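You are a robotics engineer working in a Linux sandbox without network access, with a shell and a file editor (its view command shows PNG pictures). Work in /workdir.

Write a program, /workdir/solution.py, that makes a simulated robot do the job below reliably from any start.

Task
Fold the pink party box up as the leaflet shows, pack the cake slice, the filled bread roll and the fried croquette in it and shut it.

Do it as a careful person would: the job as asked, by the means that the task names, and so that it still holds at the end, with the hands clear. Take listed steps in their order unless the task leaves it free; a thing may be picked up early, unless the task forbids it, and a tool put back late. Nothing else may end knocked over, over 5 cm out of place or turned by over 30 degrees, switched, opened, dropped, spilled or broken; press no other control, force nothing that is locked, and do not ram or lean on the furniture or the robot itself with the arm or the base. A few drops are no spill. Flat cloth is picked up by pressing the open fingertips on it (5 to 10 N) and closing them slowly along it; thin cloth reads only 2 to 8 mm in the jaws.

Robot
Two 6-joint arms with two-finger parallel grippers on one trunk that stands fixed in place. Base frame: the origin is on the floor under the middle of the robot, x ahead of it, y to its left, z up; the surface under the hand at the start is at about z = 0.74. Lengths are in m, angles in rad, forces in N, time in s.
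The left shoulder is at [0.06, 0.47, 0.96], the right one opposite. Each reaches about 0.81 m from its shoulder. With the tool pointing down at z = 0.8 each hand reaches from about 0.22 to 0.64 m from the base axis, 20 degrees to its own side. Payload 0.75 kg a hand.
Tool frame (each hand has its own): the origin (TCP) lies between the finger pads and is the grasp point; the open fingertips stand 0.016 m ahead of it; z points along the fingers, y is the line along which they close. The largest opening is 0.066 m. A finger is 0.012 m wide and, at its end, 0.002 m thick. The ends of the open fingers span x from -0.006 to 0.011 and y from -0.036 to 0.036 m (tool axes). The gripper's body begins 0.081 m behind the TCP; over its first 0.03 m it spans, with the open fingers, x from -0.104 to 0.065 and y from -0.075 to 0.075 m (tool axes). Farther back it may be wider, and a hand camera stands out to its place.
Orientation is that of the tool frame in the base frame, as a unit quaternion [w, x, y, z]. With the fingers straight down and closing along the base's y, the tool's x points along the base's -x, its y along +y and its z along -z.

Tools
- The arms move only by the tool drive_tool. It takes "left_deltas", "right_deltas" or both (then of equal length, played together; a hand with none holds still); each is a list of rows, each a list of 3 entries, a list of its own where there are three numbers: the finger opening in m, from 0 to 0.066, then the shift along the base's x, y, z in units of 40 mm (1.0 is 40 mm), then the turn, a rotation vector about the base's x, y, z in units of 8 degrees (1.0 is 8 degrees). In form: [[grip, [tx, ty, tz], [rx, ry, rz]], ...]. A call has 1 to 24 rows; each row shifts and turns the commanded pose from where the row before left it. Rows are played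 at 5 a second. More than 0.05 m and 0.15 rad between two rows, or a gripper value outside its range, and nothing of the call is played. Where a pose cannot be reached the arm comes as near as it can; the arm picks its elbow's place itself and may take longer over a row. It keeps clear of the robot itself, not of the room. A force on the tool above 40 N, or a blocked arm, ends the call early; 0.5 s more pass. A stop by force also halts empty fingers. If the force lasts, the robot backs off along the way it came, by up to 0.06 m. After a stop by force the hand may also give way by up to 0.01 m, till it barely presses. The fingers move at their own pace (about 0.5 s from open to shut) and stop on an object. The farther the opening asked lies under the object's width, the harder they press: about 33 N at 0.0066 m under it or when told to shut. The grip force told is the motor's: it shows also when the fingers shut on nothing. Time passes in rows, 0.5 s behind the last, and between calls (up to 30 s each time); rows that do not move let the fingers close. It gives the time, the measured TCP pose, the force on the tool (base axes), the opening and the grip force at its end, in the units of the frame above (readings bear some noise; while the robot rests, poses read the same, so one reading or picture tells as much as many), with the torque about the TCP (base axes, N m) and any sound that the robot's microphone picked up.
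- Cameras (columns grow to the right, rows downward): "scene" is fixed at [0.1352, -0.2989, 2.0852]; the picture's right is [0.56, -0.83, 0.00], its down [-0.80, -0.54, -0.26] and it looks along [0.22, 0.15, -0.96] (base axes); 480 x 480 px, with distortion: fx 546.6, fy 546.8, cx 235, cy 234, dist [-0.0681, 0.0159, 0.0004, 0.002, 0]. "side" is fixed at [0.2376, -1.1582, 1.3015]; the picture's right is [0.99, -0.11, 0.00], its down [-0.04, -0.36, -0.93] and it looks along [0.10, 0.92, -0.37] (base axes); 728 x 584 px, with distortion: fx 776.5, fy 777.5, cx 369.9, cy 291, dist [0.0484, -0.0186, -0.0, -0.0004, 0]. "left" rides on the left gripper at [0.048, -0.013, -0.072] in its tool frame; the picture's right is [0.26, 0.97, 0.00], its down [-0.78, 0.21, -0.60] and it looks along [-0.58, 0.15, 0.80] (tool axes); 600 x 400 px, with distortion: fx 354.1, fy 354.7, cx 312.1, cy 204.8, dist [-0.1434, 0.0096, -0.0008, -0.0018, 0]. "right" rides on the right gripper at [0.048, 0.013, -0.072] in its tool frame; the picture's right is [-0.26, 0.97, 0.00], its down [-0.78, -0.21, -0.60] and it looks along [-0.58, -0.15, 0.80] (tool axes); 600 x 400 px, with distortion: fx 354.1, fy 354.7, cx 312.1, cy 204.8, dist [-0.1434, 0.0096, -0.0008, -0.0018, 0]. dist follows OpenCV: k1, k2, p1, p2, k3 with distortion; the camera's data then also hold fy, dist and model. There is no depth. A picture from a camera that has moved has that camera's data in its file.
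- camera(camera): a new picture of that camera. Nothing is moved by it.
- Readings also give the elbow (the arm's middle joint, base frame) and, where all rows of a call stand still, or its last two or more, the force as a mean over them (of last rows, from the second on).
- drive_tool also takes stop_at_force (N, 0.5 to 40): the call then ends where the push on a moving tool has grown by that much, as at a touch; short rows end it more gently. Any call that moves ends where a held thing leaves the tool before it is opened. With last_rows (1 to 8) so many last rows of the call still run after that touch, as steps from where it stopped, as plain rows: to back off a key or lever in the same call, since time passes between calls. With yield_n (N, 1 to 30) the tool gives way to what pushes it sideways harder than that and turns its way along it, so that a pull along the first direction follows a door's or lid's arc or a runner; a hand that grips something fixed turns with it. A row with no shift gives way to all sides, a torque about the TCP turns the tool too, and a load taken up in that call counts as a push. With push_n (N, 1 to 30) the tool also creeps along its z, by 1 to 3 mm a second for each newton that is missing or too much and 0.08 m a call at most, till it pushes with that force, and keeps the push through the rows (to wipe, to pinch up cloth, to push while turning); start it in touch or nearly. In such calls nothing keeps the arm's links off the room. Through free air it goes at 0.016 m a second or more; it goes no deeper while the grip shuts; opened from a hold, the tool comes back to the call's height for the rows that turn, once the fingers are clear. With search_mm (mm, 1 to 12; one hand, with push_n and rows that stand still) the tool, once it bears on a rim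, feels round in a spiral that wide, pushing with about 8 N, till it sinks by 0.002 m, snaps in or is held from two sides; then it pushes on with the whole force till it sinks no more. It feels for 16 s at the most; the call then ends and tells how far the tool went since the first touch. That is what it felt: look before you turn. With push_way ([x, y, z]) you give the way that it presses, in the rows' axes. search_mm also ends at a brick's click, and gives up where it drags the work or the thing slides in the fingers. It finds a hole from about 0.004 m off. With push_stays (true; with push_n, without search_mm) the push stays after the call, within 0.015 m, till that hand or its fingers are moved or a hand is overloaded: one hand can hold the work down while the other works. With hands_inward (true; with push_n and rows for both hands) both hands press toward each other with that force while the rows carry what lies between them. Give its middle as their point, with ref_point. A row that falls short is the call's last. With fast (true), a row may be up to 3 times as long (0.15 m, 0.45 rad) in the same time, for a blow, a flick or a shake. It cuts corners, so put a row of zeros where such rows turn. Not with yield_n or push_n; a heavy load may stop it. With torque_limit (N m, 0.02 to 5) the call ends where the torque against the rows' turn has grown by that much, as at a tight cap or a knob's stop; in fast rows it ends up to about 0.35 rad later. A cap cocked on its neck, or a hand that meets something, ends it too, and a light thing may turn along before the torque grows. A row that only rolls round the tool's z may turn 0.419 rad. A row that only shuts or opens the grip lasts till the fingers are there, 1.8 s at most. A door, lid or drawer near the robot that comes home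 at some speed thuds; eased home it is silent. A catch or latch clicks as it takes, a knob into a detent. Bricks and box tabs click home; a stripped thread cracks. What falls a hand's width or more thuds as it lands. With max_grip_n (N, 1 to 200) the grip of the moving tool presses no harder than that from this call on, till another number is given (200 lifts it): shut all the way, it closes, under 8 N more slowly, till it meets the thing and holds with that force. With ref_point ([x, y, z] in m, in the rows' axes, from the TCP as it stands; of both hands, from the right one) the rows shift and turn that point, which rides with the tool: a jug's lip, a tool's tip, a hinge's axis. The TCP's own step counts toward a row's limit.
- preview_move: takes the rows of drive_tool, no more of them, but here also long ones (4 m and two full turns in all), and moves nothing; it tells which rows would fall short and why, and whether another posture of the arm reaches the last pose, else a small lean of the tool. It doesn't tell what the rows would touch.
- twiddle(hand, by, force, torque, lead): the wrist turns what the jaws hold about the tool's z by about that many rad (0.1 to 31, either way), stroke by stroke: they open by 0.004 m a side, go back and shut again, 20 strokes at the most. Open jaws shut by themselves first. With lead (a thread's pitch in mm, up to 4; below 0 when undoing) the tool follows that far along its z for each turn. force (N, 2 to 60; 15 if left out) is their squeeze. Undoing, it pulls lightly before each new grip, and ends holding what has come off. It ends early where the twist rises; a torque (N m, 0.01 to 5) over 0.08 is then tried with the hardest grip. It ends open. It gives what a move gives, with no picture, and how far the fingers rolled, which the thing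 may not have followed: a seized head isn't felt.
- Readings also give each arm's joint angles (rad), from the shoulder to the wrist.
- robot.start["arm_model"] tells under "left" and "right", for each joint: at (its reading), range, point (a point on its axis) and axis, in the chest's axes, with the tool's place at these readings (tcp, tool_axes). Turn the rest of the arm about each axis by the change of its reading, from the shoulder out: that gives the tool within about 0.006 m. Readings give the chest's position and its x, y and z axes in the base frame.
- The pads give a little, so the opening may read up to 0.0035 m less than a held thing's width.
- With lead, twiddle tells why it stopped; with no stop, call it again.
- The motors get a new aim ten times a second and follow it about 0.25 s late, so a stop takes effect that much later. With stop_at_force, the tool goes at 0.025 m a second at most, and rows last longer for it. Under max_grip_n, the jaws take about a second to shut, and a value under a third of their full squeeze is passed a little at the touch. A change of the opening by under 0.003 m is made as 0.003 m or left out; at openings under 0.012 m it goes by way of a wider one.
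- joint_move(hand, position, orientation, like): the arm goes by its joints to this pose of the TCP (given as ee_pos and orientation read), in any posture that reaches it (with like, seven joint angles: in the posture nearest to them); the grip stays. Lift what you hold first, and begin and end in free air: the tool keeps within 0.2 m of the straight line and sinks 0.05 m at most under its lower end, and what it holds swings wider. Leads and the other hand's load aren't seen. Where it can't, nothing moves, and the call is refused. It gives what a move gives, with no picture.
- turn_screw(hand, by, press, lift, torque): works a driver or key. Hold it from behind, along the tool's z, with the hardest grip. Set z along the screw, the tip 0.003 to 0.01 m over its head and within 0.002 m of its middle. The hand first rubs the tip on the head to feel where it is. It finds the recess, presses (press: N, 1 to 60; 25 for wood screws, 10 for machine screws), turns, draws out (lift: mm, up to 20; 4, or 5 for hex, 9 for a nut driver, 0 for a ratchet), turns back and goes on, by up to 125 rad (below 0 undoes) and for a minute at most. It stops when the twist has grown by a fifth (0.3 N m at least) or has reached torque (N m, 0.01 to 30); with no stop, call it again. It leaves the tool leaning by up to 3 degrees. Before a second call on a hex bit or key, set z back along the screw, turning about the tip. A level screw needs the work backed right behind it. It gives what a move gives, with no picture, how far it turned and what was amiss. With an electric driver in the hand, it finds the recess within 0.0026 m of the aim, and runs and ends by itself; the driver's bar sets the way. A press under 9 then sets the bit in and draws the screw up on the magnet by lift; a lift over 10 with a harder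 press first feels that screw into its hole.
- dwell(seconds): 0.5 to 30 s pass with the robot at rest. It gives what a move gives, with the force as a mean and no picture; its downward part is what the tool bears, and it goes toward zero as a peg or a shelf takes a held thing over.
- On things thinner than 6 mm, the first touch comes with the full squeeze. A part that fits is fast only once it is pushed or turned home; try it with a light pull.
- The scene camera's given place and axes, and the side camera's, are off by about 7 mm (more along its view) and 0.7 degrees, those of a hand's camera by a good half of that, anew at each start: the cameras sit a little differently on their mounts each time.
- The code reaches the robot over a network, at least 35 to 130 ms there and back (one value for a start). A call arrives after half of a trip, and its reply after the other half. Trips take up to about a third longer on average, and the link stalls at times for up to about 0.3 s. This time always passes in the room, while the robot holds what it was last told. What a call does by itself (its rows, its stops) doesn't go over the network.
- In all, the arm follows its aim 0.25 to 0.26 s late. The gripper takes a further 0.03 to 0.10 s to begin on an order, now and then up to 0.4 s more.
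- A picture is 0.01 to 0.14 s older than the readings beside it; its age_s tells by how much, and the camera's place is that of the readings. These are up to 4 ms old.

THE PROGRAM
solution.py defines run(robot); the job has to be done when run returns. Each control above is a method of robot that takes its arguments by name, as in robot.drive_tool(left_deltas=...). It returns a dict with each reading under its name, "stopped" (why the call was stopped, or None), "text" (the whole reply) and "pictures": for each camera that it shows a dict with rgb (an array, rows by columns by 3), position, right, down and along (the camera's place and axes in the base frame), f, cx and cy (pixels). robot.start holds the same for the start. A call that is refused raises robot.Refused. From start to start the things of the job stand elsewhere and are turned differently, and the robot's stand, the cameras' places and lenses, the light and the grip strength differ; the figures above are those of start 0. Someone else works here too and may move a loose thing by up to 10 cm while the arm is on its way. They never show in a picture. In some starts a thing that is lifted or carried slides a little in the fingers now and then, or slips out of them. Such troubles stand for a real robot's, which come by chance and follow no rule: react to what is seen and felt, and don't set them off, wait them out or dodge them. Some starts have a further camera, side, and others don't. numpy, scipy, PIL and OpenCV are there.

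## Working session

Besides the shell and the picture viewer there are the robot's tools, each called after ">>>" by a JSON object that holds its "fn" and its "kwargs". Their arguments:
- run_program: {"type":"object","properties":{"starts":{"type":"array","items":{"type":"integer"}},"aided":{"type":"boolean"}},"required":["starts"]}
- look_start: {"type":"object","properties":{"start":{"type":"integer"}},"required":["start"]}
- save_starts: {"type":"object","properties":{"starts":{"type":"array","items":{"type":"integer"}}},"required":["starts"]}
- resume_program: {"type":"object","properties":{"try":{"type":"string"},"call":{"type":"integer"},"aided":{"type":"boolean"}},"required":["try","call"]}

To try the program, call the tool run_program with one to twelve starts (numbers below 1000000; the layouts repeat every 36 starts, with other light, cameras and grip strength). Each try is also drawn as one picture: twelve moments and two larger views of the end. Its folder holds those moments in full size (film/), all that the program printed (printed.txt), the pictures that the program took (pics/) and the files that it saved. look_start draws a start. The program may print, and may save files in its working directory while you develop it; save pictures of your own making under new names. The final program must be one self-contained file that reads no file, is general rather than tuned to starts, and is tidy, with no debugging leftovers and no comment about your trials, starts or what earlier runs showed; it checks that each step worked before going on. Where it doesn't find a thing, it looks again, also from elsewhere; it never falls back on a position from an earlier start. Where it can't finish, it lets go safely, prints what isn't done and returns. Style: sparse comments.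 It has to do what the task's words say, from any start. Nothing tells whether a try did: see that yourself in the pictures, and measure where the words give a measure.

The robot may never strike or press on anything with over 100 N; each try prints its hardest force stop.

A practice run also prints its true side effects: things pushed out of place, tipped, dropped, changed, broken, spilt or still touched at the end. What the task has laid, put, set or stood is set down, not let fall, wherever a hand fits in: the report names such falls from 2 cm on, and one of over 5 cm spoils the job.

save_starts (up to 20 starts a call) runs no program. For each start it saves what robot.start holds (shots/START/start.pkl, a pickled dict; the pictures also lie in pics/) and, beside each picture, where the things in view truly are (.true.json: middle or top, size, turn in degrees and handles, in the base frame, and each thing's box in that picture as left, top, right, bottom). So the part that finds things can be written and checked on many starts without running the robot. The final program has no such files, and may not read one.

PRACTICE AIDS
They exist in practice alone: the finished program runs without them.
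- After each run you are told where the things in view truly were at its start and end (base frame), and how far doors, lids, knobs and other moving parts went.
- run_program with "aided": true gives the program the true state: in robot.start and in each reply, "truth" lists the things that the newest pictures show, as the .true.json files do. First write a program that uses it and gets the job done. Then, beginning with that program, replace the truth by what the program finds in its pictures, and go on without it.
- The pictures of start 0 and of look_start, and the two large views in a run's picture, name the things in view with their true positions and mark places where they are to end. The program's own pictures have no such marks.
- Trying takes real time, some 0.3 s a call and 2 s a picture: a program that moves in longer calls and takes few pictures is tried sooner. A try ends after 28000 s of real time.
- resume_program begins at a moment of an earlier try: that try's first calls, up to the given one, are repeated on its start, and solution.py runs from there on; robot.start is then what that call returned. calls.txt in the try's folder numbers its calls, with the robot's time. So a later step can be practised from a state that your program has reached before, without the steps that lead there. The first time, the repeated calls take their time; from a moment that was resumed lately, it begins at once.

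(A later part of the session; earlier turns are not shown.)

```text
truly, at the start (base frame, m): pink party box middle [0.483, 0.316, 0.741], turned 176.0 degrees; cake slice middle [0.382, -0.092, 0.754], turned 158.0 degrees; pink party box inside top [0.483, 0.314, 0.743], turned 176.0 degrees; filled bread roll middle [0.474, -0.166, 0.754], turned 37.0 degrees; fried croquette middle [0.571, -0.125, 0.75], turned 72.0 degrees; pink party box right back ear middle [0.366, 0.232, 0.741], turned to 0.0 degrees (shut 90.0, open 0.0); pink party box right side middle [0.373, 0.324, 0.741], turned to -0.0 degrees (shut 90.0, open 0.0); pink party box right lid wing middle [0.371, 0.134, 0.741], turned to 0.0 degrees (shut 90.0, open 0.0); pink party box back wall middle [0.476, 0.22, 0.741], turned to -0.0 degrees (shut 90.0, open 0.0); pink party box lid middle [0.469, 0.13, 0.741], turned to -0.0 degrees (shut 90.0, open 0.0); pink party box right front ear middle [0.38, 0.417, 0.741], turned to -0.0 degrees (shut 90.0, open 0.0); pink party box lid flap middle [0.462, 0.044, 0.741], turned to -0.0 degrees (shut 90.0, open 0.0); pink party box front wall middle [0.491, 0.411, 0.741], turned to -0.0 degrees (shut 90.0, open 0.0); pink party box left back ear middle [0.587, 0.215, 0.741], turned to 0.0 degrees (shut 90.0, open 0.0); pink party box left lid wing middle [0.567, 0.119, 0.741], turned to 0.0 degrees (shut 90.0, open 0.0); pink party box left side middle [0.594, 0.307, 0.741], turned to -0.0 degrees (shut 90.0, open 0.0)
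truly, at the end (base frame, m): pink party box middle [0.384, 0.007, 0.741], turned -1.0 degrees; cake slice middle [0.41, -0.003, 0.757], turned -180.0 degrees; pink party box inside top [0.384, 0.009, 0.743], turned -1.0 degrees; filled bread roll middle [0.343, 0.004, 0.757], turned 42.0 degrees; fried croquette middle [0.393, 0.041, 0.753], turned -177.0 degrees; pink party box wall top middle [0.383, -0.057, 0.799], turned to 93.9 degrees (shut 90.0, open 0.0); pink party box left front ear middle [0.331, -0.056, 0.77], turned to 89.6 degrees (shut 90.0, open 0.0); pink party box front wall middle [0.383, -0.06, 0.771], turned to 89.5 degrees (shut 90.0, open 0.0); pink party box inner wall middle [0.383, -0.053, 0.77], turned to 85.4 degrees (shut 90.0, open 0.0); pink party box lid flap middle [0.383, -0.048, 0.768], turned to 84.8 degrees (shut 90.0, open 0.0); pink party box left side middle [0.303, 0.008, 0.771], turned to 90.1 degrees (shut 90.0, open 0.0); pink party box left lid wing middle [0.307, 0.013, 0.775], turned to 90.9 degrees (shut 90.0, open 0.0); pink party box right front ear middle [0.435, -0.057, 0.77], turned to 89.6 degrees (shut 90.0, open 0.0); pink party box lid middle [0.384, 0.014, 0.796], turned to 95.0 degrees (shut 90.0, open 0.0); pink party box left back ear middle [0.333, 0.071, 0.77], turned to 89.7 degrees (shut 90.0, open 0.0); pink party box back wall middle [0.385, 0.074, 0.771], turned to 88.0 degrees (shut 90.0, open 0.0)
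truly, parts that move: pink party box right back ear turns from 90 (shut) to 0 (open) degrees: 0 at the start, -77.2 to 163.6 on the way, 89.5 at the end; pink party box right side turns from 90 (shut) to 0 (open) degrees: -0 at the start, -0 to 160.8 on the way, 90.7 at the end; pink party box right lid wing turns from 90 (shut) to 0 (open) degrees: 0 at the start, 0 to 172 on the way, 100.2 at the end; pink party box back wall turns from 90 (shut) to 0 (open) degrees: -0 at the start, -0.4 to 90.5 on the way, 88 at the end; pink party box lid turns from 90 (shut) to 0 (open) degrees: -0 at the start, -0.4 to 95.1 on the way, 95 at the end; pink party box right front ear turns from 90 (shut) to 0 (open) degrees: -0 at the start, -77.3 to 153.5 on the way, 89.6 at the end; pink party box lid flap turns from 90 (shut) to 0 (open) degrees: -0 at the start, -0 to 119.6 on the way, 84.8 at the end; pink party box front wall turns from 90 (shut) to 0 (open) degrees: -0 at the start, -0 to 90.5 on the way, 89.5 at the end

start 174: the program ran to its end; ended at 1128 s after 486 calls; force stops 0; side effects: none; picture: runs/118_start174/film.png
truly, at the start (base frame, m): pink party box middle [0.445, 0.061, 0.741], turned 13.0 degrees; cake slice middle [0.465, -0.29, 0.754], turned 17.0 degrees; pink party box inside top [0.445, 0.063, 0.743], turned 13.0 degrees; filled bread roll middle [0.339, -0.273, 0.754], turned -171.0 degrees; fried croquette middle [0.434, -0.205, 0.75], turned 166.0 degrees; pink party box left side middle [0.337, 0.037, 0.741], turned to -0.0 degrees (shut 90.0, open 0.0); pink party box left back ear middle [0.317, 0.128, 0.741], turned to 0.0 degrees (shut 90.0, open 0.0); pink party box back wall middle [0.424, 0.155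, 0.741], turned to -0.0 degrees (shut 90.0, open 0.0); pink party box left front ear middle [0.357, -0.053, 0.741], turned to -0.0 degrees (shut 90.0, open 0.0); pink party box left lid wing middle [0.308, 0.225, 0.741], turned to 0.0 degrees (shut 90.0, open 0.0); pink party box front wall middle [0.466, -0.032, 0.741], turned to -0.0 degrees (shut 90.0, open 0.0); pink party box lid middle [0.405, 0.243, 0.741], turned to -0.0 degrees (shut 90.0, open 0.0); pink party box wall top middle [0.473, -0.064, 0.741], turned to -0.0 degrees (shut 90.0, open 0.0); pink party box right side middle [0.553, 0.085, 0.741], turned to -0.0 degrees (shut 90.0, open 0.0); pink party box right back ear middle [0.533, 0.176, 0.741], turned to 0.0 degrees (shut 90.0, open 0.0); pink party box inner wall middle [0.48, -0.095, 0.741], turned to -0.0 degrees (shut 90.0, open 0.0)
truly, at the end (base frame, m): pink party box middle [0.387, 0.01, 0.741], turned 0.0 degrees; cake slice middle [0.415, 0.003, 0.757], turned 0.0 degrees; pink party box inside top [0.387, 0.012, 0.743], turned 0.0 degrees; filled bread roll middle [0.345, 0.01, 0.757], turned -169.0 degrees; fried croquette middle [0.392, 0.049, 0.753], turned -180.0 degrees; pink party box wall top middle [0.386, -0.053, 0.799], turned to 91.7 degrees (shut 90.0, open 0.0); pink party box left front ear middle [0.334, -0.053, 0.77], turned to 89.6 degrees (shut 90.0, open 0.0); pink party box front wall middle [0.386, -0.057, 0.771], turned to 89.5 degrees (shut 90.0, open 0.0); pink party box inner wall middle [0.386, -0.049, 0.771], turned to 87.6 degrees (shut 90.0, open 0.0); pink party box lid flap middle [0.386, -0.045, 0.768], turned to 84.7 degrees (shut 90.0, open 0.0); pink party box left side middle [0.305, 0.011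, 0.771], turned to 90.0 degrees (shut 90.0, open 0.0); pink party box left lid wing middle [0.311, 0.016, 0.775], turned to 92.4 degrees (shut 90.0, open 0.0); pink party box right front ear middle [0.438, -0.054, 0.77], turned to 89.6 degrees (shut 90.0, open 0.0); pink party box lid middle [0.387, 0.017, 0.796], turned to 95.0 degrees (shut 90.0, open 0.0); pink party box left back ear middle [0.335, 0.074, 0.77], turned to 89.5 degrees (shut 90.0, open 0.0); pink party box back wall middle [0.387, 0.078, 0.771], turned to 88.0 degrees (shut 90.0, open 0.0)
truly, parts that move: pink party box left side turns from 90 (shut) to 0 (open) degrees: -0 at the start, -0 to 160.9 on the way, 90 at the end; pink party box left back ear turns from 90 (shut) to 0 (open) degrees: 0 at the start, -77.7 to 164.8 on the way, 89.5 at the end; pink party box back wall turns from 90 (shut) to 0 (open) degrees: -0 at the start, -0.9 to 90.5 on the way, 88 at the end; pink party box left front ear turns from 90 (shut) to 0 (open) degrees: -0 at the start, -77.7 to 156.9 on the way, 89.6 at the end; pink party box left lid wing turns from 90 (shut) to 0 (open) degrees: 0 at the start, 0 to 172 on the way, 92.4 at the end; pink party box front wall turns from 90 (shut) to 0 (open) degrees: -0 at the start, -0 to 90.5 on the way, 89.5 at the end; pink party box lid turns from 90 (shut) to 0 (open) degrees: -0 at the start, -0.4 to 95.1 on the way, 95 at the end; pink party box wall top turns from 90 (shut) to 0 (open) degrees: -0 at the start, -0.1 to 96.1 on the way, 91.7 at the end

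start 175: the program ran to its end; ended at 1279 s after 546 calls; force stops 0; side effects: none; picture: runs/118_start175/film.png
truly, at the start (base frame, m): pink party box middle [0.432, 0.038, 0.741], turned 21.0 degrees; cake slice middle [0.371, -0.201, 0.754], turned 13.0 degrees; pink party box inside top [0.431, 0.039, 0.743], turned 21.0 degrees; filled bread roll middle [0.539, -0.25, 0.754], turned 131.0 degrees; fried croquette middle [0.399, -0.309, 0.75], turned -136.0 degrees; pink party box left back ear middle [0.296, 0.085, 0.741], turned to 0.0 degrees (shut 90.0, open 0.0); pink party box left side middle [0.328, -0.001, 0.741], turned to -0.0 degrees (shut 90.0, open 0.0); pink party box left lid wing middle [0.273, 0.18, 0.741], turned to 0.0 degrees (shut 90.0, open 0.0); pink party box back wall middle [0.398, 0.127, 0.741], turned to -0.0 degrees (shut 90.0, open 0.0); pink party box left front ear middle [0.361, -0.088, 0.741], turned to -0.0 degrees (shut 90.0, open 0.0); pink party box lid middle [0.366, 0.212, 0.741], turned to -0.0 degrees (shut 90.0, open 0.0); pink party box inner wall middle [0.488, -0.112, 0.741], turned to -0.0 degrees (shut 90.0, open 0.0); pink party box wall top middle [0.477, -0.083, 0.741], turned to -0.0 degrees (shut 90.0, open 0.0); pink party box front wall middle [0.465, -0.052, 0.741], turned to -0.0 degrees (shut 90.0, open 0.0); pink party box lid flap middle [0.336, 0.292, 0.741], turned to -0.0 degrees (shut 90.0, open 0.0); pink party box right back ear middle [0.503, 0.163, 0.741], turned to 0.0 degrees (shut 90.0, open 0.0)
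truly, at the end (base frame, m): pink party box middle [0.379, 0.012, 0.741], turned 1.0 degrees; cake slice middle [0.412, 0.003, 0.757], turned 1.0 degrees; pink party box inside top [0.379, 0.014, 0.743], turned 1.0 degrees; filled bread roll middle [0.344, 0.01, 0.757], turned 136.0 degrees; fried croquette middle [0.381, 0.05, 0.753], turned 178.0 degrees; pink party box wall top middle [0.379, -0.052, 0.799], turned to 91.5 degrees (shut 90.0, open 0.0); pink party box left front ear middle [0.327, -0.052, 0.77], turned to 89.6 degrees (shut 90.0, open 0.0); pink party box front wall middle [0.379, -0.055, 0.771], turned to 89.5 degrees (shut 90.0, open 0.0); pink party box inner wall middle [0.379, -0.048, 0.771], turned to 87.8 degrees (shut 90.0, open 0.0); pink party box lid flap middle [0.379, -0.043, 0.768], turned to 84.7 degrees (shut 90.0, open 0.0); pink party box left side middle [0.297, 0.011, 0.771], turned to 90.2 degrees (shut 90.0, open 0.0); pink party box left lid wing middle [0.302, 0.016, 0.775], turned to 91.2 degrees (shut 90.0, open 0.0); pink party box lid middle [0.378, 0.019, 0.796], turned to 95.0 degrees (shut 90.0, open 0.0); pink party box right front ear middle [0.431, -0.051, 0.77], turned to 89.6 degrees (shut 90.0, open 0.0); pink party box left back ear middle [0.326, 0.075, 0.77], turned to 89.5 degrees (shut 90.0, open 0.0); pink party box back wall middle [0.378, 0.08, 0.771], turned to 88.0 degrees (shut 90.0, open 0.0)
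truly, parts that move: pink party box left back ear turns from 90 (shut) to 0 (open) degrees: 0 at the start, -77.4 to 167.2 on the way, 89.5 at the end; pink party box left side turns from 90 (shut) to 0 (open) degrees: -0 at the start, -0 to 160.8 on the way, 90.2 at the end; pink party box left lid wing turns from 90 (shut) to 0 (open) degrees: 0 at the start, 0 to 172 on the way, 91.2 at the end; pink party box back wall turns from 90 (shut) to 0 (open) degrees: -0 at the start, -0.9 to 90.5 on the way, 88 at the end; pink party box left front ear turns from 90 (shut) to 0 (open) degrees: -0 at the start, -77.4 to 157.4 on the way, 89.6 at the end; pink party box lid turns from 90 (shut) to 0 (open) degrees: -0 at the start, -0.4 to 95.1 on the way, 95 at the end; pink party box inner wall turns from 90 (shut) to 0 (open) degrees: -0 at the start, -0 to 109.7 on the way, 87.8 at the end; pink party box wall top turns from 90 (shut) to 0 (open) degrees: -0 at the start, -0.1 to 97.7 on the way, 91.5 at the end

start 176: the program ran to its end; ended at 1111 s after 474 calls; force stops 0; side effects: none; picture: runs/118_start176/film.png
truly, at the start (base frame, m): pink party box middle [0.493, 0.139, 0.741], turned -1.0 degrees; cake slice middle [0.417, -0.167, 0.754], turned -52.0 degrees; pink party box inside top [0.493, 0.141, 0.743], turned -1.0 degrees; filled bread roll middle [0.523, -0.259, 0.754], turned 104.0 degrees; fried croquette middle [0.368, -0.266, 0.75], turned -138.0 degrees; pink party box left front ear middle [0.381, 0.048, 0.741], turned to -0.0 degrees (shut 90.0, open 0.0); pink party box left side middle [0.382, 0.141, 0.741], turned to -0.0 degrees (shut 90.0, open 0.0); pink party box left back ear middle [0.384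, 0.233, 0.741], turned to 0.0 degrees (shut 90.0, open 0.0); pink party box front wall middle [0.491, 0.043, 0.741], turned to -0.0 degrees (shut 90.0, open 0.0); pink party box wall top middle [0.491, 0.011, 0.741], turned to -0.0 degrees (shut 90.0, open 0.0); pink party box inner wall middle [0.49, -0.021, 0.741], turned to -0.0 degrees (shut 90.0, open 0.0); pink party box back wall middle [0.494, 0.235, 0.741], turned to -0.0 degrees (shut 90.0, open 0.0); pink party box left lid wing middle [0.397, 0.33, 0.741], turned to 0.0 degrees (shut 90.0, open 0.0)
truly, at the end (base frame, m): pink party box middle [0.386, 0.008, 0.741], turned -1.0 degrees; cake slice middle [0.416, 0.008, 0.757], turned -1.0 degrees; pink party box inside top [0.386, 0.009, 0.743], turned -1.0 degrees; filled bread roll middle [0.35, 0.009, 0.757], turned 104.0 degrees; fried croquette middle [0.389, 0.051, 0.753], turned -179.0 degrees; pink party box wall top middle [0.386, -0.056, 0.799], turned to 92.3 degrees (shut 90.0, open 0.0); pink party box left front ear middle [0.334, -0.055, 0.77], turned to 89.6 degrees (shut 90.0, open 0.0); pink party box front wall middle [0.386, -0.059, 0.771], turned to 89.5 degrees (shut 90.0, open 0.0); pink party box inner wall middle [0.386, -0.052, 0.771], turned to 87.0 degrees (shut 90.0, open 0.0); pink party box lid flap middle [0.386, -0.048, 0.768], turned to 84.7 degrees (shut 90.0, open 0.0); pink party box left side middle [0.305, 0.009, 0.771], turned to 90.4 degrees (shut 90.0, open 0.0); pink party box left lid wing middle [0.31, 0.014, 0.775], turned to 91.9 degrees (shut 90.0, open 0.0); pink party box right front ear middle [0.437, -0.056, 0.77], turned to 89.6 degrees (shut 90.0, open 0.0); pink party box lid middle [0.386, 0.015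, 0.796], turned to 95.0 degrees (shut 90.0, open 0.0); pink party box left back ear middle [0.335, 0.072, 0.77], turned to 89.5 degrees (shut 90.0, open 0.0); pink party box back wall middle [0.387, 0.075, 0.771], turned to 88.0 degrees (shut 90.0, open 0.0)
truly, parts that move: pink party box left front ear turns from 90 (shut) to 0 (open) degrees: -0 at the start, -77.7 to 156.5 on the way, 89.6 at the end; pink party box left side turns from 90 (shut) to 0 (open) degrees: -0 at the start, -0 to 160.9 on the way, 90.4 at the end; pink party box left back ear turns from 90 (shut) to 0 (open) degrees: 0 at the start, -77.6 to 166.5 on the way, 89.5 at the end; pink party box front wall turns from 90 (shut) to 0 (open) degrees: -0 at the start, -0 to 90.6 on the way, 89.5 at the end; pink party box wall top turns from 90 (shut) to 0 (open) degrees: -0 at the start, -0 to 97.6 on the way, 92.3 at the end; pink party box inner wall turns from 90 (shut) to 0 (open) degrees: -0 at the start, -0 to 112.3 on the way, 87 at the end; pink party box back wall turns from 90 (shut) to 0 (open) degrees: -0 at the start, -0.7 to 90.5 on the way, 88 at the end; pink party box left lid wing turns from 90 (shut) to 0 (open) degrees: 0 at the start, 0 to 172 on the way, 91.9 at the end

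start 177: the program ran to its end; ended at 1146 s after 498 calls; force stops 0; side effects: none; picture: runs/118_start177/film.png
truly, at the start (base frame, m): pink party box middle [0.505, 0.196, 0.741], turned -19.0 degrees; cake slice middle [0.299, -0.015, 0.754], turned -105.0 degrees; pink party box inside top [0.506, 0.198, 0.743], turned -19.0 degrees; filled bread roll middle [0.477, -0.049, 0.754], turned 168.0 degrees; fried croquette middle [0.581, -0.17, 0.75], turned -37.0 degrees; pink party box left side middle [0.401, 0.231, 0.741], turned to -0.0 degrees (shut 90.0, open 0.0); pink party box left front ear middle [0.371, 0.144, 0.741], turned to -0.0 degrees (shut 90.0, open 0.0); pink party box inner wall middle [0.454, 0.044, 0.741], turned to -0.0 degrees (shut 90.0, open 0.0); pink party box front wall middle [0.475, 0.105, 0.741], turned to -0.0 degrees (shut 90.0, open 0.0); pink party box left back ear middle [0.43, 0.319, 0.741], turned to 0.0 degrees (shut 90.0, open 0.0); pink party box wall top middle [0.464, 0.075, 0.741], turned to -0.0 degrees (shut 90.0, open 0.0); pink party box back wall middle [0.536, 0.287, 0.741], turned to -0.0 degrees (shut 90.0, open 0.0); pink party box right front ear middle [0.58, 0.073, 0.741], turned to -0.0 degrees (shut 90.0, open 0.0); pink party box left lid wing middle [0.473, 0.407, 0.741], turned to 0.0 degrees (shut 90.0, open 0.0); pink party box right side middle [0.61, 0.16, 0.741], turned to -0.0 degrees (shut 90.0, open 0.0); pink party box lid middle [0.565, 0.372, 0.741], turned to -0.0 degrees (shut 90.0, open 0.0)
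truly, at the end (base frame, m): pink party box middle [0.385, 0.003, 0.741], turned -1.0 degrees; cake slice middle [0.416, -0.001, 0.757], turned 180.0 degrees; pink party box inside top [0.385, 0.004, 0.743], turned -1.0 degrees; filled bread roll middle [0.347, 0.004, 0.757], turned -106.0 degrees; fried croquette middle [0.39, 0.045, 0.753], turned 0.0 degrees; pink party box wall top middle [0.384, -0.061, 0.799], turned to 93.9 degrees (shut 90.0, open 0.0); pink party box left front ear middle [0.332, -0.06, 0.77], turned to 89.6 degrees (shut 90.0, open 0.0); pink party box front wall middle [0.384, -0.064, 0.771], turned to 89.5 degrees (shut 90.0, open 0.0); pink party box inner wall middle [0.384, -0.057, 0.77], turned to 85.3 degrees (shut 90.0, open 0.0); pink party box lid flap middle [0.384, -0.052, 0.769], turned to 84.9 degrees (shut 90.0, open 0.0); pink party box left side middle [0.304, 0.004, 0.771], turned to 90.1 degrees (shut 90.0, open 0.0); pink party box left lid wing middle [0.309, 0.009, 0.775], turned to 91.1 degrees (shut 90.0, open 0.0); pink party box right front ear middle [0.436, -0.062, 0.77], turned to 89.6 degrees (shut 90.0, open 0.0); pink party box lid middle [0.385, 0.01, 0.796], turned to 94.9 degrees (shut 90.0, open 0.0); pink party box left back ear middle [0.334, 0.067, 0.77], turned to 89.6 degrees (shut 90.0, open 0.0); pink party box back wall middle [0.387, 0.07, 0.771], turned to 88.0 degrees (shut 90.0, open 0.0)
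truly, parts that move: pink party box left side turns from 90 (shut) to 0 (open) degrees: -0 at the start, -0 to 160.8 on the way, 90.1 at the end; pink party box left front ear turns from 90 (shut) to 0 (open) degrees: -0 at the start, -77.4 to 157.8 on the way, 89.6 at the end; pink party box inner wall turns from 90 (shut) to 0 (open) degrees: -0 at the start, -0 to 111.2 on the way, 85.3 at the end; pink party box front wall turns from 90 (shut) to 0 (open) degrees: -0 at the start, -0 to 90.6 on the way, 89.5 at the end; pink party box left back ear turns from 90 (shut) to 0 (open) degrees: 0 at the start, -77.3 to 168 on the way, 89.6 at the end; pink party box wall top turns from 90 (shut) to 0 (open) degrees: -0 at the start, -0 to 96.6 on the way, 93.9 at the end; pink party box back wall turns from 90 (shut) to 0 (open) degrees: -0 at the start, -0.5 to 90.5 on the way, 88 at the end; pink party box right front ear turns from 90 (shut) to 0 (open) degrees: -0 at the start, -76.8 to 154.4 on the way, 89.6 at the end
trying again: the croquette has moved

start 178: the program ran to its end; ended at 1365 s after 582 calls; force stops 0; side effects: none; picture: runs/118_start178/film.png
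truly, at the start (base frame, m): pink party box middle [0.304, 0.119, 0.741], turned -9.0 degrees; cake slice middle [0.326, -0.173, 0.754], turned -179.0 degrees; pink party box inside top [0.305, 0.121, 0.743], turned -9.0 degrees; filled bread roll middle [0.438, -0.114, 0.754], turned 145.0 degrees; fried croquette middle [0.291, -0.304, 0.75], turned 66.0 degrees; pink party box right front ear middle [0.399, 0.01, 0.741], turned to -0.0 degrees (shut 90.0, open 0.0); pink party box right side middle [0.414, 0.101, 0.741], turned to -0.0 degrees (shut 90.0, open 0.0); pink party box front wall middle [0.289, 0.024, 0.741], turned to -0.0 degrees (shut 90.0, open 0.0); pink party box wall top middle [0.284, -0.008, 0.741], turned to -0.0 degrees (shut 90.0, open 0.0); pink party box inner wall middle [0.279, -0.039, 0.741], turned to -0.0 degrees (shut 90.0, open 0.0); pink party box right back ear middle [0.428, 0.193, 0.741], turned to 0.0 degrees (shut 90.0, open 0.0); pink party box back wall middle [0.32, 0.213, 0.741], turned to -0.0 degrees (shut 90.0, open 0.0); pink party box left front ear middle [0.18, 0.045, 0.741], turned to -0.0 degrees (shut 90.0, open 0.0); pink party box left side middle [0.195, 0.137, 0.741], turned to -0.0 degrees (shut 90.0, open 0.0); party box leaflet middle [0.618, 0.112, 0.873], turned -94.0 degrees; pink party box left back ear middle [0.21, 0.228, 0.741], turned to 0.0 degrees (shut 90.0, open 0.0)
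truly, at the end (base frame, m): pink party box middle [0.39, 0.005, 0.741], turned -2.0 degrees; cake slice middle [0.424, 0.001, 0.757], turned 177.0 degrees; pink party box inside top [0.39, 0.007, 0.743], turned -2.0 degrees; filled bread roll middle [0.352, 0.007, 0.757], turned 142.0 degrees; fried croquette middle [0.393, 0.048, 0.753], turned 0.0 degrees; pink party box wall top middle [0.388, -0.058, 0.799], turned to 91.8 degrees (shut 90.0, open 0.0); pink party box left front ear middle [0.336, -0.056, 0.77], turned to 89.6 degrees (shut 90.0, open 0.0); pink party box front wall middle [0.387, -0.062, 0.771], turned to 89.5 degrees (shut 90.0, open 0.0); pink party box inner wall middle [0.388, -0.054, 0.771], turned to 87.5 degrees (shut 90.0, open 0.0); pink party box lid flap middle [0.388, -0.05, 0.768], turned to 84.7 degrees (shut 90.0, open 0.0); pink party box left side middle [0.309, 0.008, 0.771], turned to 90.1 degrees (shut 90.0, open 0.0); pink party box right front ear middle [0.439, -0.06, 0.77], turned to 89.6 degrees (shut 90.0, open 0.0); pink party box left lid wing middle [0.314, 0.013, 0.775], turned to 91.9 degrees (shut 90.0, open 0.0); pink party box lid middle [0.39, 0.012, 0.796], turned to 95.0 degrees (shut 90.0, open 0.0); pink party box left back ear middle [0.34, 0.07, 0.77], turned to 89.8 degrees (shut 90.0, open 0.0); pink party box back wall middle [0.393, 0.073, 0.771], turned to 88.0 degrees (shut 90.0, open 0.0)
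truly, parts that move: pink party box right front ear turns from 90 (shut) to 0 (open) degrees: -0 at the start, -77.8 to 157.7 on the way, 89.6 at the end; pink party box right side turns from 90 (shut) to 0 (open) degrees: -0 at the start, -0 to 160.9 on the way, 91 at the end; pink party box front wall turns from 90 (shut) to 0 (open) degrees: -0 at the start, -0 to 90.5 on the way, 89.5 at the end; pink party box wall top turns from 90 (shut) to 0 (open) degrees: -0 at the start, -0 to 97.4 on the way, 91.8 at the end; pink party box inner wall turns from 90 (shut) to 0 (open) degrees: -0 at the start, -0 to 111.2 on the way, 87.5 at the end; pink party box right back ear turns from 90 (shut) to 0 (open) degrees: 0 at the start, -77.7 to 170.7 on the way, 89.5 at the end; pink party box back wall turns from 90 (shut) to 0 (open) degrees: -0 at the start, -0.6 to 90.6 on the way, 88 at the end; pink party box left front ear turns from 90 (shut) to 0 (open) degrees: -0 at the start, -74.1 to 158.6 on the way, 89.6 at the end

start 179: the program ran to its end; ended at 1160 s after 500 calls; force stops 0; side effects: none; picture: runs/118_start179/film.png
truly, at the start (base frame, m): pink party box middle [0.44, 0.063, 0.741], turned 15.0 degrees; cake slice middle [0.307, -0.374, 0.754], turned -177.0 degrees; pink party box inside top [0.439, 0.065, 0.743], turned 15.0 degrees; filled bread roll middle [0.394, -0.287, 0.754], turned -2.0 degrees; fried croquette middle [0.474, -0.214, 0.75], turned -74.0 degrees; pink party box left side middle [0.333, 0.035, 0.741], turned to -0.0 degrees (shut 90.0, open 0.0); pink party box left back ear middle [0.309, 0.124, 0.741], turned to 0.0 degrees (shut 90.0, open 0.0); pink party box left front ear middle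 [0.357, -0.055, 0.741], turned to -0.0 degrees (shut 90.0, open 0.0); pink party box back wall middle [0.415, 0.156, 0.741], turned to -0.0 degrees (shut 90.0, open 0.0); pink party box front wall middle [0.465, -0.029, 0.741], turned to -0.0 degrees (shut 90.0, open 0.0); pink party box wall top middle [0.473, -0.061, 0.741], turned to -0.0 degrees (shut 90.0, open 0.0); pink party box left lid wing middle [0.296, 0.221, 0.741], turned to 0.0 degrees (shut 90.0, open 0.0); pink party box inner wall middle [0.481, -0.092, 0.741], turned to -0.0 degrees (shut 90.0, open 0.0); pink party box right side middle [0.547, 0.092, 0.741], turned to -0.0 degrees (shut 90.0, open 0.0); pink party box lid middle [0.392, 0.243, 0.741], turned to -0.0 degrees (shut 90.0, open 0.0); pink party box right back ear middle [0.523, 0.181, 0.741], turned to 0.0 degrees (shut 90.0, open 0.0)
truly, at the end (base frame, m): pink party box middle [0.397, 0.014, 0.741], turned 0.0 degrees; cake slice middle [0.427, 0.011, 0.757], turned 0.0 degrees; pink party box inside top [0.397, 0.016, 0.743], turned 0.0 degrees; filled bread roll middle [0.358, 0.013, 0.757], turned -3.0 degrees; fried croquette middle [0.402, 0.052, 0.753], turned 3.0 degrees; pink party box wall top middle [0.397, -0.049, 0.8], turned to 86.7 degrees (shut 90.0, open 0.0); pink party box left front ear middle [0.345, -0.049, 0.77], turned to 89.6 degrees (shut 90.0, open 0.0); pink party box front wall middle [0.397, -0.053, 0.771], turned to 89.5 degrees (shut 90.0, open 0.0); pink party box inner wall middle [0.397, -0.045, 0.771], turned to 92.6 degrees (shut 90.0, open 0.0); pink party box lid flap middle [0.397, -0.041, 0.768], turned to 84.8 degrees (shut 90.0, open 0.0); pink party box left side middle [0.316,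 0.014, 0.771], turned to 90.2 degrees (shut 90.0, open 0.0); pink party box left lid wing middle [0.321, 0.02, 0.775], turned to 91.6 degrees (shut 90.0, open 0.0); pink party box lid middle [0.397, 0.021, 0.796], turned to 95.0 degrees (shut 90.0, open 0.0); pink party box right front ear middle [0.449, -0.049, 0.77], turned to 89.6 degrees (shut 90.0, open 0.0); pink party box left back ear middle [0.345, 0.078, 0.77], turned to 89.7 degrees (shut 90.0, open 0.0); pink party box back wall middle [0.397, 0.082, 0.771], turned to 88.0 degrees (shut 90.0, open 0.0)
truly, parts that move: pink party box left side turns from 90 (shut) to 0 (open) degrees: -0 at the start, -0 to 160.6 on the way, 90.2 at the end; pink party box left back ear turns from 90 (shut) to 0 (open) degrees: 0 at the start, -76.6 to 168.6 on the way, 89.7 at the end; pink party box left front ear turns from 90 (shut) to 0 (open) degrees: -0 at the start, -76.6 to 155.2 on the way, 89.6 at the end; pink party box back wall turns from 90 (shut) to 0 (open) degrees: -0 at the start, -0.4 to 90.6 on the way, 88 at the end; pink party box front wall turns from 90 (shut) to 0 (open) degrees: -0 at the start, -0 to 90.5 on the way, 89.5 at the end; pink party box wall top turns from 90 (shut) to 0 (open) degrees: -0 at the start, -0 to 96.9 on the way, 86.7 at the end; pink party box left lid wing turns from 90 (shut) to 0 (open) degrees: 0 at the start, 0 to 172 on the way, 91.6 at the end; pink party box inner wall turns from 90 (shut) to 0 (open) degrees: -0 at the start, -0 to 110.4 on the way, 92.6 at the end
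```

```bash
cd /workdir && head -n 12 dev/e2[0-4].py dev/e1[5-7].py | cut -c1-190
```

```text
==> dev/e20.py <==
def _lift(self, arm, hinge, out, length):
    edge, force = arc(hinge, out, 0, length, 1.5), 10
    sg=np.sign(out@arm.R[:,1]); cs=[np.array([k,sg*33,0]) for k in (-6,6)]; c=min(cs,key=lambda c:(arm.R@c)@out); R0=arm.aim()[1]
    e0=edge+R0@c; z0=[0]
    def rep(full=False):
        d=arm.tip+arm.R@c-e0
        return '%5.1f %5.1f'%(d@out,d[2]-z0[0])
    for rnd in range(ROUNDS):
      for tag,dn,deep,light in VARS:
        self.go({arm: [at(edge + out * 10 + Z * 3, step=5), at(edge + out * 10, push=-Z * 5, step=3)]})
        z0[0]=(arm.tip+arm.R@c-e0)[2]; low=np.r_[edge[:2],arm.tip[2]]
        if tag=='A':

==> dev/e21.py <==
def _lift(self, arm, hinge, out, length):
    edge = arc(hinge, out, 0, length, 1.5); home_=edge+out*10+Z*30
    def rep(tag):
        self.go({arm:[at(home_+Z*15+out*10),at(home_,step=5)]},hold=2)
        print('>>>',tag,np.round(arm.tip-home_,1),np.round(rotvec(arm.R@arm.aim()[1].T)/D,2),self.robot.last['time'])
    rep('start')
    for i in range(2):
        for k in range(3):
            self.robot.drive_tool(left_deltas=[[0.066,[0,0,0.0044],[0,0,0]]]*23+[[0.066,[0,0,-0.1012],[0,0,0]]])
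        rep('small rows')
    for i in range(2):
        for k in range(3):

==> dev/e22.py <==
def _lift(self, arm, hinge, out, length):
    edge=arc(hinge, out, 0, length, 1.5); sg=np.sign(out@arm.R[:,1]); c=min([np.array([k,sg*33,0]) for k in (-6,6)],key=lambda c:(arm.R@c)@out)
    e0=edge+arm.aim()[1]@c; L=[]; real=self.drive
    def drive(rows,**k):
        Job.drive(self,rows,**k); d=arm.tip+arm.R@c-e0; T=self.robot.cur
        L.append((d@out,d[2],max([T[n]['now'] for n in T if n.endswith(('side','wing','flap')) and -5<T[n].get('now',-9)<86] or [0])))
    self.drive=drive
    try: return Job.lift_edge(self,arm,hinge,out,length)
    finally:
        del self.drive
        if len(L)>4: print('>>>',arm.name[0],np.round(out[:2]).astype(int).tolist(),'floor %4.1f'%L[0][1],*['| %5.1f %4.1f'%(o,z-L[0][1]) for o,z,_ in L[1:3]],'| lifted %.0f left %.0f'%(L[3]
Dev.lift_edge=_lift

==> dev/e23.py <==
_thaw=thaw; _run=run
def run(robot):
    global thaw
    def thaw(j,s):
        _thaw(j,s)
        for a in j.arms: a.read(robot.start); a.resync(False); a.grip=66
        real=j.see_through
        def st(*a):
            j.see_through=real; j.recover(); return real(*a)
        j.see_through=st
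    _run(robot)

==> dev/e24.py <==
def _s(self):
    L,Rr=self.arms; P=[(self.lookout,self.box(0,40)),None,(self.lookout,self.box(0,-80)),(self.lookout,self.box(0,140))]
    def tour(tag):
        keep=[a.bias.copy() for a in self.arms]; E=[]
        for a,b in zip(self.arms,B): a.bias=b.copy()
        real=Arm.learn; Arm.learn=lambda *a:None
        for k in range(3):
            self.travel({a:(np.array([380+60*k,(130+60*k)*a.side,TABLE+110]),lean(-X,15*k)@down(rot(Z,-30*k*a.side)@X),40) for a in self.arms},150)
            E.append([np.r_[a.tip-a.aim()[0],rotvec(a.R@a.aim()[1].T)/D] for a in self.arms])
        Arm.learn=real
        for a,b in zip(self.arms,keep): a.bias=b
        return np.mean(E,0)

==> dev/e15.py <==
def trial(s,arm,tilt,tip_in,skew,force,downf,slow,x=0):
    box=s.box; out=-box.y; along=np.cross(Z,out)
    R=rot(Z,skew)@lean(along,tilt)@lean(out,tip_in)@down(along*BULK)
    hinge=box(x,-128,1.5)+pad(R,out)+Z*6*abs(R[2,0]); length=60; edge=arc(hinge,out,0,length,1.5)
    G=lambda w,**k:Job.go(s,{arm:w},**k)
    G([at(edge+out*10+Z*15,R)],free=True)
    G([at(edge+out*10+Z*3,step=5),at(edge+out*10,push=-Z*downf,step=3),at(edge,push=-Z*downf-out*3,step=4),at(push=-Z*downf-out*force)])
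    e0=arm.tip-edge; b0=np.array(s.robot.T['box']['centre'][:2])*1000
    G([at(push=-Z*k-out*force) for k in (downf/2,0)]+[at(arc(hinge,out,a,length,1.5),push=-out*force) for a in ((2,6,12) if not slow else (1,2,4,6,9,12))])
    e=arm.tip-arc(hinge,out,12,length,1.5); T=s.robot.T; A=lambda:[round(T[n]['now']) for n in('front wall','wall top','inner wall')]
    a1=A()
    G([at(arm.tip),at(edge+out*14+Z*8,step=8),at(edge+out*10+Z*15)]); a2=A()

==> dev/e16.py <==

CUT=14
def go(s,ways,**k):
    f=sys._getframe(1)
    if f.f_code.co_name=='roll_front' and len(list(ways.values())[0])>10:
        (a,way),=ways.items()
        for i,w in enumerate([way[:CUT]]+[[x] for x in way[CUT:]]):
            Job.go(s,{a:w}); w=w[-1]
            T=s.robot.cur; b=s.box
            print(i+CUT-1,'tip',((a.tip-b.c)@b.R).round(),'e',((a.tip-w[0])@b.R).round(),'g',round(a.width),'F',np.round(s.robot.last[a.name+'_wrist_force']),*[f"{SHORT[k]}={T[NAMES[k]]['now
            if i==0: s.robot.camera(camera='side'); s.robot.camera(camera='left'); s.robot.camera(camera='right')
        raise SystemExit

==> dev/e17.py <==

def lock_tabs(self, arm, box, R):
    if self.attempt==0:
        self.go({arm: [at(grip=32), at(box(0, -59, 14), lean(box.y, -7) @ R, step=6)]}); return -60
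    return Job.lock_tabs(self,arm,box,R)
Dev.lock_tabs=lock_tabs
```

```bash
cd /workdir && grep -n -i "left the tool\|stopp" runs/118_start169/calls.txt | cut -c1-260 | head; head -c 900 runs/118_start169/calls.txt; echo; ls runs/118_start169/pics | head -100 | tr '\n' ' '; grep -l "left the tool" runs/*/printed.txt runs/*/log.txt 2>/dev/null
```

```text
1 4.2 s drive_tool
2 4.2 s camera
3 8.5 s drive_tool
4 11.9 s drive_tool
5 11.9 s camera
6 12.0 s camera
7 12.0 s camera
8 16.6 s drive_tool
9 20.5 s drive_tool
10 20.6 s camera
11 25.3 s drive_tool
12 30.0 s drive_tool
13 30.1 s camera
14 35.6 s drive_tool
15 40.9 s drive_tool
16 41.0 s camera
17 45.7 s drive_tool
18 45.8 s camera
19 50.3 s drive_tool
20 54.6 s drive_tool
21 58.8 s drive_tool
22 58.8 s camera
23 63.1 s drive_tool
24 66.9 s drive_tool
25 66.9 s camera
26 70.9 s drive_tool
27 74.4 s drive_tool
28 74.5 s camera
29 74.6 s camera
30 79.0 s drive_tool
31 79.0 s camera
32 84.2 s drive_tool
33 87.3 s drive_tool
34 87.3 s camera
35 89.9 s drive_tool
36 89.9 s camera
37 91.3 s drive_tool
38 92.2 s drive_tool
39 96.1 s drive_tool
40 98.8 s drive_tool
41 99.7 s drive_tool
42 101.0 s drive_tool
43 102.4 s drive_tool
44 104.2 s drive_tool
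45 104.2 s camera
46 109.5 s drive_tool
47 11
000_left.json 000_left.png 000_right.json 000_right.png 000_scene.json 000_scene.png 000_side.json 000_side.png 002_scene.json 002_scene.png 006_scene.json 006_scene.png 007_left.json 007_left.png 008_right.json 008_right.png 012_left.json 012_left.png 016_left.json 016_left.png 021_left.json 021_left.png 023_left.json 023_left.png 029_left.json 029_left.png 033_left.json 033_left.png 037_scene.json 037_scene.png 038_right.json 038_right.png 040_scene.json 040_scene.png 044_right.json 044_right.png 047_right.json 047_right.png 058_right.json 058_right.png 062_right.json 062_right.png 065_right.json 065_right.png 079_scene.json 079_scene.png 080_left.json 080_left.png 081_right.json 081_right.png 085_scene.json 085_scene.png 089_right.json 089_right.png 091_right.json 091_right.png 101_right.json 101_right.png 105_right.json 105_right.png 107_right.json 107_right.png 118_right.json 118_right.png 122_left.json 122_left.png 131_scene.json 131_scene.png 132_left.json 132_left.png 133_right.json 133_right.png 135_scene.json 135_scene.png 136_left.json 136_left.png 137_right.json 137_right.png 139_left.json 139_left.png 140_right.json 140_right.png 148_scene.json 148_scene.png 149_left.json 149_left.png 150_right.json 150_right.png 153_right.json 153_right.png 158_right.json 158_right.png 162_right.json 162_right.png 164_right.json 164_right.png 167_right.json 167_right.png 171_left.json 171_left.png runs/042_start0/printed.txt
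runs/081_start109/printed.txt
runs/118_start169/printed.txt
runs/072_start5/log.txt
runs/094_start131/log.txt
runs/112_start151/log.txt
```

```bash
cd /workdir && cat mont.py; cat dev/plan.py
```

```text
import sys,glob,cv2,numpy as np,os
# usage: mont.py run cols scale name[:x0,y0,x1,y1] ...
run=sorted(glob.glob('runs/*'))[-1] if sys.argv[1]=='last' else (glob.glob(f'runs/{sys.argv[1]}_*') or glob.glob(f'runs/{sys.argv[1]}'))[0]
if os.path.exists("v/a.png"): os.remove("v/a.png")
cols=int(sys.argv[2]); W=int(sys.argv[3]); ims=[]
for a in sys.argv[4:]:
    n,_,c=a.partition(':')
    for f in sorted(glob.glob(f'{run}/pics/{n}.png') or glob.glob(f'{run}/{n}.png')):
        im=cv2.imread(f)
        if c: x0,y0,x1,y1=map(int,c.split(',')); im=im[y0:y1,x0:x1]
        im=cv2.resize(im,(W,int(W*im.shape[0]/im.shape[1])),interpolation=cv2.INTER_CUBIC if W>im.shape[1] else cv2.INTER_AREA)
        cv2.putText(im,os.path.basename(f)[:-4],(4,16),0,0.55,(0,255,255),2); ims.append(im)
rows=[]
for i in range(0,len(ims),cols):
    r=ims[i:i+cols]; H=max(x.shape[0] for x in r)
    r=[np.pad(x,((0,H-x.shape[0]),(0,0),(0,0))) for x in r]+[np.zeros((H,W,3),np.uint8)]*(cols-len(r))
    rows.append(np.hstack(r))
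cv2.imwrite('v/a.png',np.vstack(rows))
PLATFORM = 184.0, 833.0      # front edge and top of the robot's own base plate
COLUMN = 90.0       # radius of the column beneath that plate
SIGHT = np.array([-sin(22), 0, cos(22)])      # from a hand's camera through the gap between its fingers


def lean(toward, deg):
    return rot(np.cross(Z, toward), deg)


def down(bulk):
    """Fingers down, with the hand's bulky side (tool -x) facing that way."""
    return frame(-Z, np.cross(Z, bulk))


def heading(deg):
    return np.array([cos(deg), sin(deg), 0])


def home(arm, p):
    d = arm.kin.shoulder - p
    return np.arctan2(d[1], d[0]) / D


def pad(R, side, grip=OPEN):
    """From the tip of the finger on that side to the point between the tips."""
    return -np.sign(side @ R[:, 1]) * R[:, 1] * grip / 2


def hand_blocks(grip):
    """The hand as blocks (x, y and z ranges) about the point between the tips: body first, then fingers."""
    blocks = [(-22, 22, -75, 75, -113, -88), (22, 65, -18, 18, -110, -80), (-104, -55, -22, 22, -145, -108),
              (-55, 30, -30, 30, -150, -113), (-28, 28, -28, 28, -240, -150)]
    for w, y0, y1, z0, z1 in ((12, 1, 11, -25, -12), (17, 3, 17, -38, -25), (22, 4, 24, -52, -38), (26, 5, 31, -88, -52)):
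        blocks += [(-w, w, grip / 2 + y0, grip / 2 + y1, z0, z1), (-w, w, -grip / 2 - y1, -grip / 2 - y0, z0, z1)]
    blocks = np.array(blocks, float).reshape(-1, 3, 2)
    return blocks.mean(2), np.diff(blocks)[..., 0] / 2


GRID = np.array([(x, y, z) for x in (-1, 0, 1) for y in (-1, -0.5, 0, 0.5, 1) for z in (-1, 0, 1)])


def block_gap(local, centres, halves):
    d = np.abs(local[:, None] - centres) - halves
    return np.min(np.linalg.norm(np.maximum(d, 0), axis=2) + np.minimum(d.max(2), 0), initial=99)


def jaw_gap(points, p, R, grip):
    """How far these points stay from the fingertips and from the room between the fingers."""
    return block_gap((points - p) @ R, [(0, 0, -45)], (7, grip / 2 + 2, 45))


class Hand:
    def __init__(self, p, R, grip):
        self.p, self.R = p, R
        self.centres, self.halves = hand_blocks(grip)
        self.points = (self.centres[:, None] + self.halves[:, None] * GRID).reshape(-1, 3) @ R.T + p
        self.body = self.points[:5 * len(GRID)]

    def gap(self, points, blocks=slice(None)):
        local = (points - self.p) @ self.R
        return block_gap(local[np.linalg.norm(local + 100 * Z, axis=1) < 200], self.centres[blocks], self.halves[blocks])


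class Option:
    """One way for an arm to do a step, with the smallest margin (mm) that it leaves."""
    reach, margin, graze, line, shared, hands = 592, 99, 4, 0, None, None

    def __init__(self, arm, poses, cost=0.0, **data):
        self.arm, self.poses, self.cost = arm, poses, cost
        self.__dict__.update(data)
        self.p, self.R, self.grip = poses[0]

    def margins(self, table, things, worked):
        kin, q = self.arm.kin, None
        self.why = 'given'  #DEV
        yield self.margin
        self.why = 'reach'  #DEV
        yield self.reach - max(kin.reach(p, R) for p, R, _ in self.poses)
        for i, pose in enumerate(self.poses):
            hand = Hand(*pose)
            self.hands.append(hand)
            self.why = 'platform'  #DEV
            yield np.maximum(hand.points[:, 0] - PLATFORM[0], hand.points[:, 2] - PLATFORM[1]).min() - 10
            self.why = 'table'  #DEV
            yield min(hand.body[:, 2].min() - TABLE - 5, table.room(hand.points))
            self.why = 'things'  #DEV
            yield min(hand.gap(things[min(i, len(things) - 1)]) + self.graze, hand.gap(worked, slice(5)))
        for p, R, _ in self.poses:
            q = kin.inverse(p, R, q)
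            self.why = 'j' + str(np.argmin((q - self.arm.limits) * [[1], [-1]]))  #DEV
            yield min(np.min((q - self.arm.limits) * [[1], [-1]]) / D * 2 - 7, q[4] / D - 10)

    def rate(self, table, things, worked=np.zeros((0, 3)), least=-10):
        """things: what the hand must miss, pose by pose. worked: what its fingers alone may touch."""
        if self.hands is None:
            self.hands = []
            why = 'given'  #DEV
            for margin in self.margins(table, things, worked):
                if margin < self.margin: why = self.why  #DEV
                self.margin = min(self.margin, margin)
                if margin <= least:
                    self.margin = -np.inf
                    break
            self.why = why  #DEV
        return self

    @property
    def merit(self):
        return worth(self.margin) - self.cost


def worth(margin):
    return min(margin, 18) - max(10 - margin, 0)


def ranked(options):
    return sorted((o for o in options if o.margin > -np.inf), key=lambda o: -o.merit)


def choose(workers, holders, match, rate, least=-10):
    """The best matching pair of options that keeps the hands apart, after its smallest margin."""
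    best, choice, holders, most = -np.inf, (-np.inf, None, None), sorted(holders, key=lambda o: o.cost), worth(99)
    for w in ranked(workers):
        for h in holders:
            if w.merit + 2 * most - h.cost <= best:
                break
            if w.arm is not h.arm and match(w, h) and w.merit + rate(h).merit + most > best:
                apart = min(min(a.gap(h.hands[0].points), h.hands[0].gap(a.points)) for a in w.hands[:w.shared]) - 8
                if w.merit + h.merit + worth(apart) > best and apart > least:
                    best, choice = w.merit + h.merit + worth(apart), (min(w.margin, h.margin, apart), w, h)
    return choice
```

```bash
cd /workdir && python3 mont.py 118_start169 4 400 062_right 065_right 079_scene 081_right 085_scene 089_right 091_right 101_right 105_right 107_right 118_right 131_scene; sed -n 46,125p runs/118_start169/calls.txt | awk '{printf "%s:%s:%s ", $1,$2,substr($4,1,3)}'; grep -B3 -A3 "left the tool" runs/094_start131/log.txt runs/072_start5/log.txt runs/112_start151/log.txt | cut -c1-220
```

```text
46:109.5:dri 47:114.0:dri 48:114.1:cam 49:115.5:dri 50:115.5:cam 51:116.9:dri 52:117.6:dri 53:121.4:dri 54:124.0:dri 55:125.4:dri 56:126.7:dri 57:130.9:dri 58:134.9:dri 59:138.6:dri 60:142.0:dri 61:142.0:cam 62:142.1:cam 63:142.1:cam 64:146.0:dri 65:149.5:dri 66:149.5:cam 67:154.3:dri 68:158.7:dri 69:158.7:cam 70:160.1:dri 71:160.1:cam 72:161.5:dri 73:162.2:dri 74:165.9:dri 75:170.3:dri 76:171.2:dri 77:173.2:dri 78:174.7:dri 79:177.0:dri 80:177.0:cam 81:183.0:dri 82:188.3:dri 83:188.4:cam 84:190.0:dri 85:190.0:cam 86:191.4:dri 87:192.3:dri 88:196.3:dri 89:200.8:dri 90:202.0:dri 91:203.9:dri 92:205.5:dri 93:207.7:dri 94:207.7:cam 95:214.6:dri 96:219.6:dri 97:219.6:cam 98:220.9:dri 99:222.2:dri 100:223.0:dri 101:226.6:dri 102:230.1:dri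 103:231.6:dri 104:237.2:dri 105:237.2:cam 106:237.3:cam 107:237.4:cam 108:243.2:dri 109:243.3:cam 110:243.3:cam 111:243.4:cam 112:249.3:dri 113:249.3:cam 114:249.4:cam 115:250.8:dri 116:252.4:dri 117:253.2:dri 118:257.1:dri 119:258.7:dri 120:262.8:dri 121:262.9:cam 122:262.9:cam 123:263.0:cam 124:268.5:dri 125:272.4:dri runs/094_start131/log.txt-  #281 shut l:e=[-3  1 -2] F=[-7  6  3] g=2 | box=412,24,4
runs/094_start131/log.txt-#282 confirm 48/0 at 420,20,4 err [ 7.8 -4.2 -0.4] |
runs/094_start131/log.txt-  #283 roll_front r:e=[ 0  0 -1] F=[-4 -7  6] g=52 | fw=90 wt=97 iw=14 lfe=90 rfe=90 box=413,26,4
runs/094_start131/log.txt:#284 !! stopped in row 10 (right hand): the held thing left the tool; the commanded pose is now the measured one
runs/094_start131/log.txt:trying again: stopped in row 10 (right hand): the held thing left the tool; the commanded pose is now the measured one
runs/094_start131/log.txt-  #285 open l:e=[ 1 -1  0] F=[-1  0  0] g=24 | wt=94 iw=67 box=413,25,4
runs/094_start131/log.txt-  #286 open r:e=[0 0 1] F=[-3 -3  1] g=42 | wt=92 iw=54 box=414,23,4
runs/094_start131/log.txt-  #287 let_go l:e=[5 1 9] F=[ 9 -6 -3] g=24 r:e=[ -4   1 -10] F=[ 4  6 -3] g=43 | fw=77 wt=71 iw=44 bw=4 box=397,18,3 t7 z15
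--
runs/072_start5/log.txt-  #386 shut l:e=[ 0 -1 -2] F=[0 0 1] g=2 | box=427,22,14
runs/072_start5/log.txt-#387 confirm 38/7 at 429,23,13 err [ 1.8  0.9 -0.6] wt~91(70) iw~86(108) |
runs/072_start5/log.txt-#388 confirm 237/0 at 428,25,14 err [ 0.5  2.8 -0.2] wt~91(70) iw~86(108) |
runs/072_start5/log.txt:#389 !! stopped in row 16 (right hand): the held thing left the tool; the commanded pose is now the measured one
runs/072_start5/log.txt:trying again: stopped in row 16 (right hand): the held thing left the tool; the commanded pose is now the measured one
runs/072_start5/log.txt-  #390 open l:e=[ 1 -3  2] F=[ 6 -4 -3] g=24 | wt=73 iw=98
runs/072_start5/log.txt-  #391 let_go l:e=[ -2 -17  21] F=[ 5 -7 -3] g=24 r:e=[ 3  4 21] F=[ 7 10 -3] g=17 | box=412,14,12 t13
runs/072_start5/log.txt-#396 inspect 0/865 0/836 0/782 0/772 at 428,25,14 err [ 48.5 274.8 164.8] fw~89(50) wt~91(52) iw~86(63) | fw=50 wt=52 iw=63 bw=-2 lfe=88 rbe=35 rfe=87 box=379,-250,-151 t4
--
runs/112_start151/log.txt-  #66 carry l:e=[5 1 3] F=[-9  8  4] g=66 |
runs/112_start151/log.txt-  #67 carry l:e=[5 1 3] F=[-8  8  4] g=66 |
runs/112_start151/log.txt-  #68 shut l:e=[6 1 4] F=[-6  5  4] g=40 |
runs/112_start151/log.txt:#69 !! stopped in row 5 (left hand): the held thing left the tool; the commanded pose is now the measured one
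runs/112_start151/log.txt:trying again: stopped in row 5 (left hand): the held thing left the tool; the commanded pose is now the measured one
runs/112_start151/log.txt-  #70 open l:e=[ 0 -2  0] F=[ 0 -2 -1] g=38 |
runs/112_start151/log.txt-  #71 let_go l:e=[  1  -1 -11] F=[ 8 -8 -3] g=38 |
runs/112_start151/log.txt-  #72 let_go l:e=[  1   0 -11] F=[ 7 -8 -4] g=38 |
```

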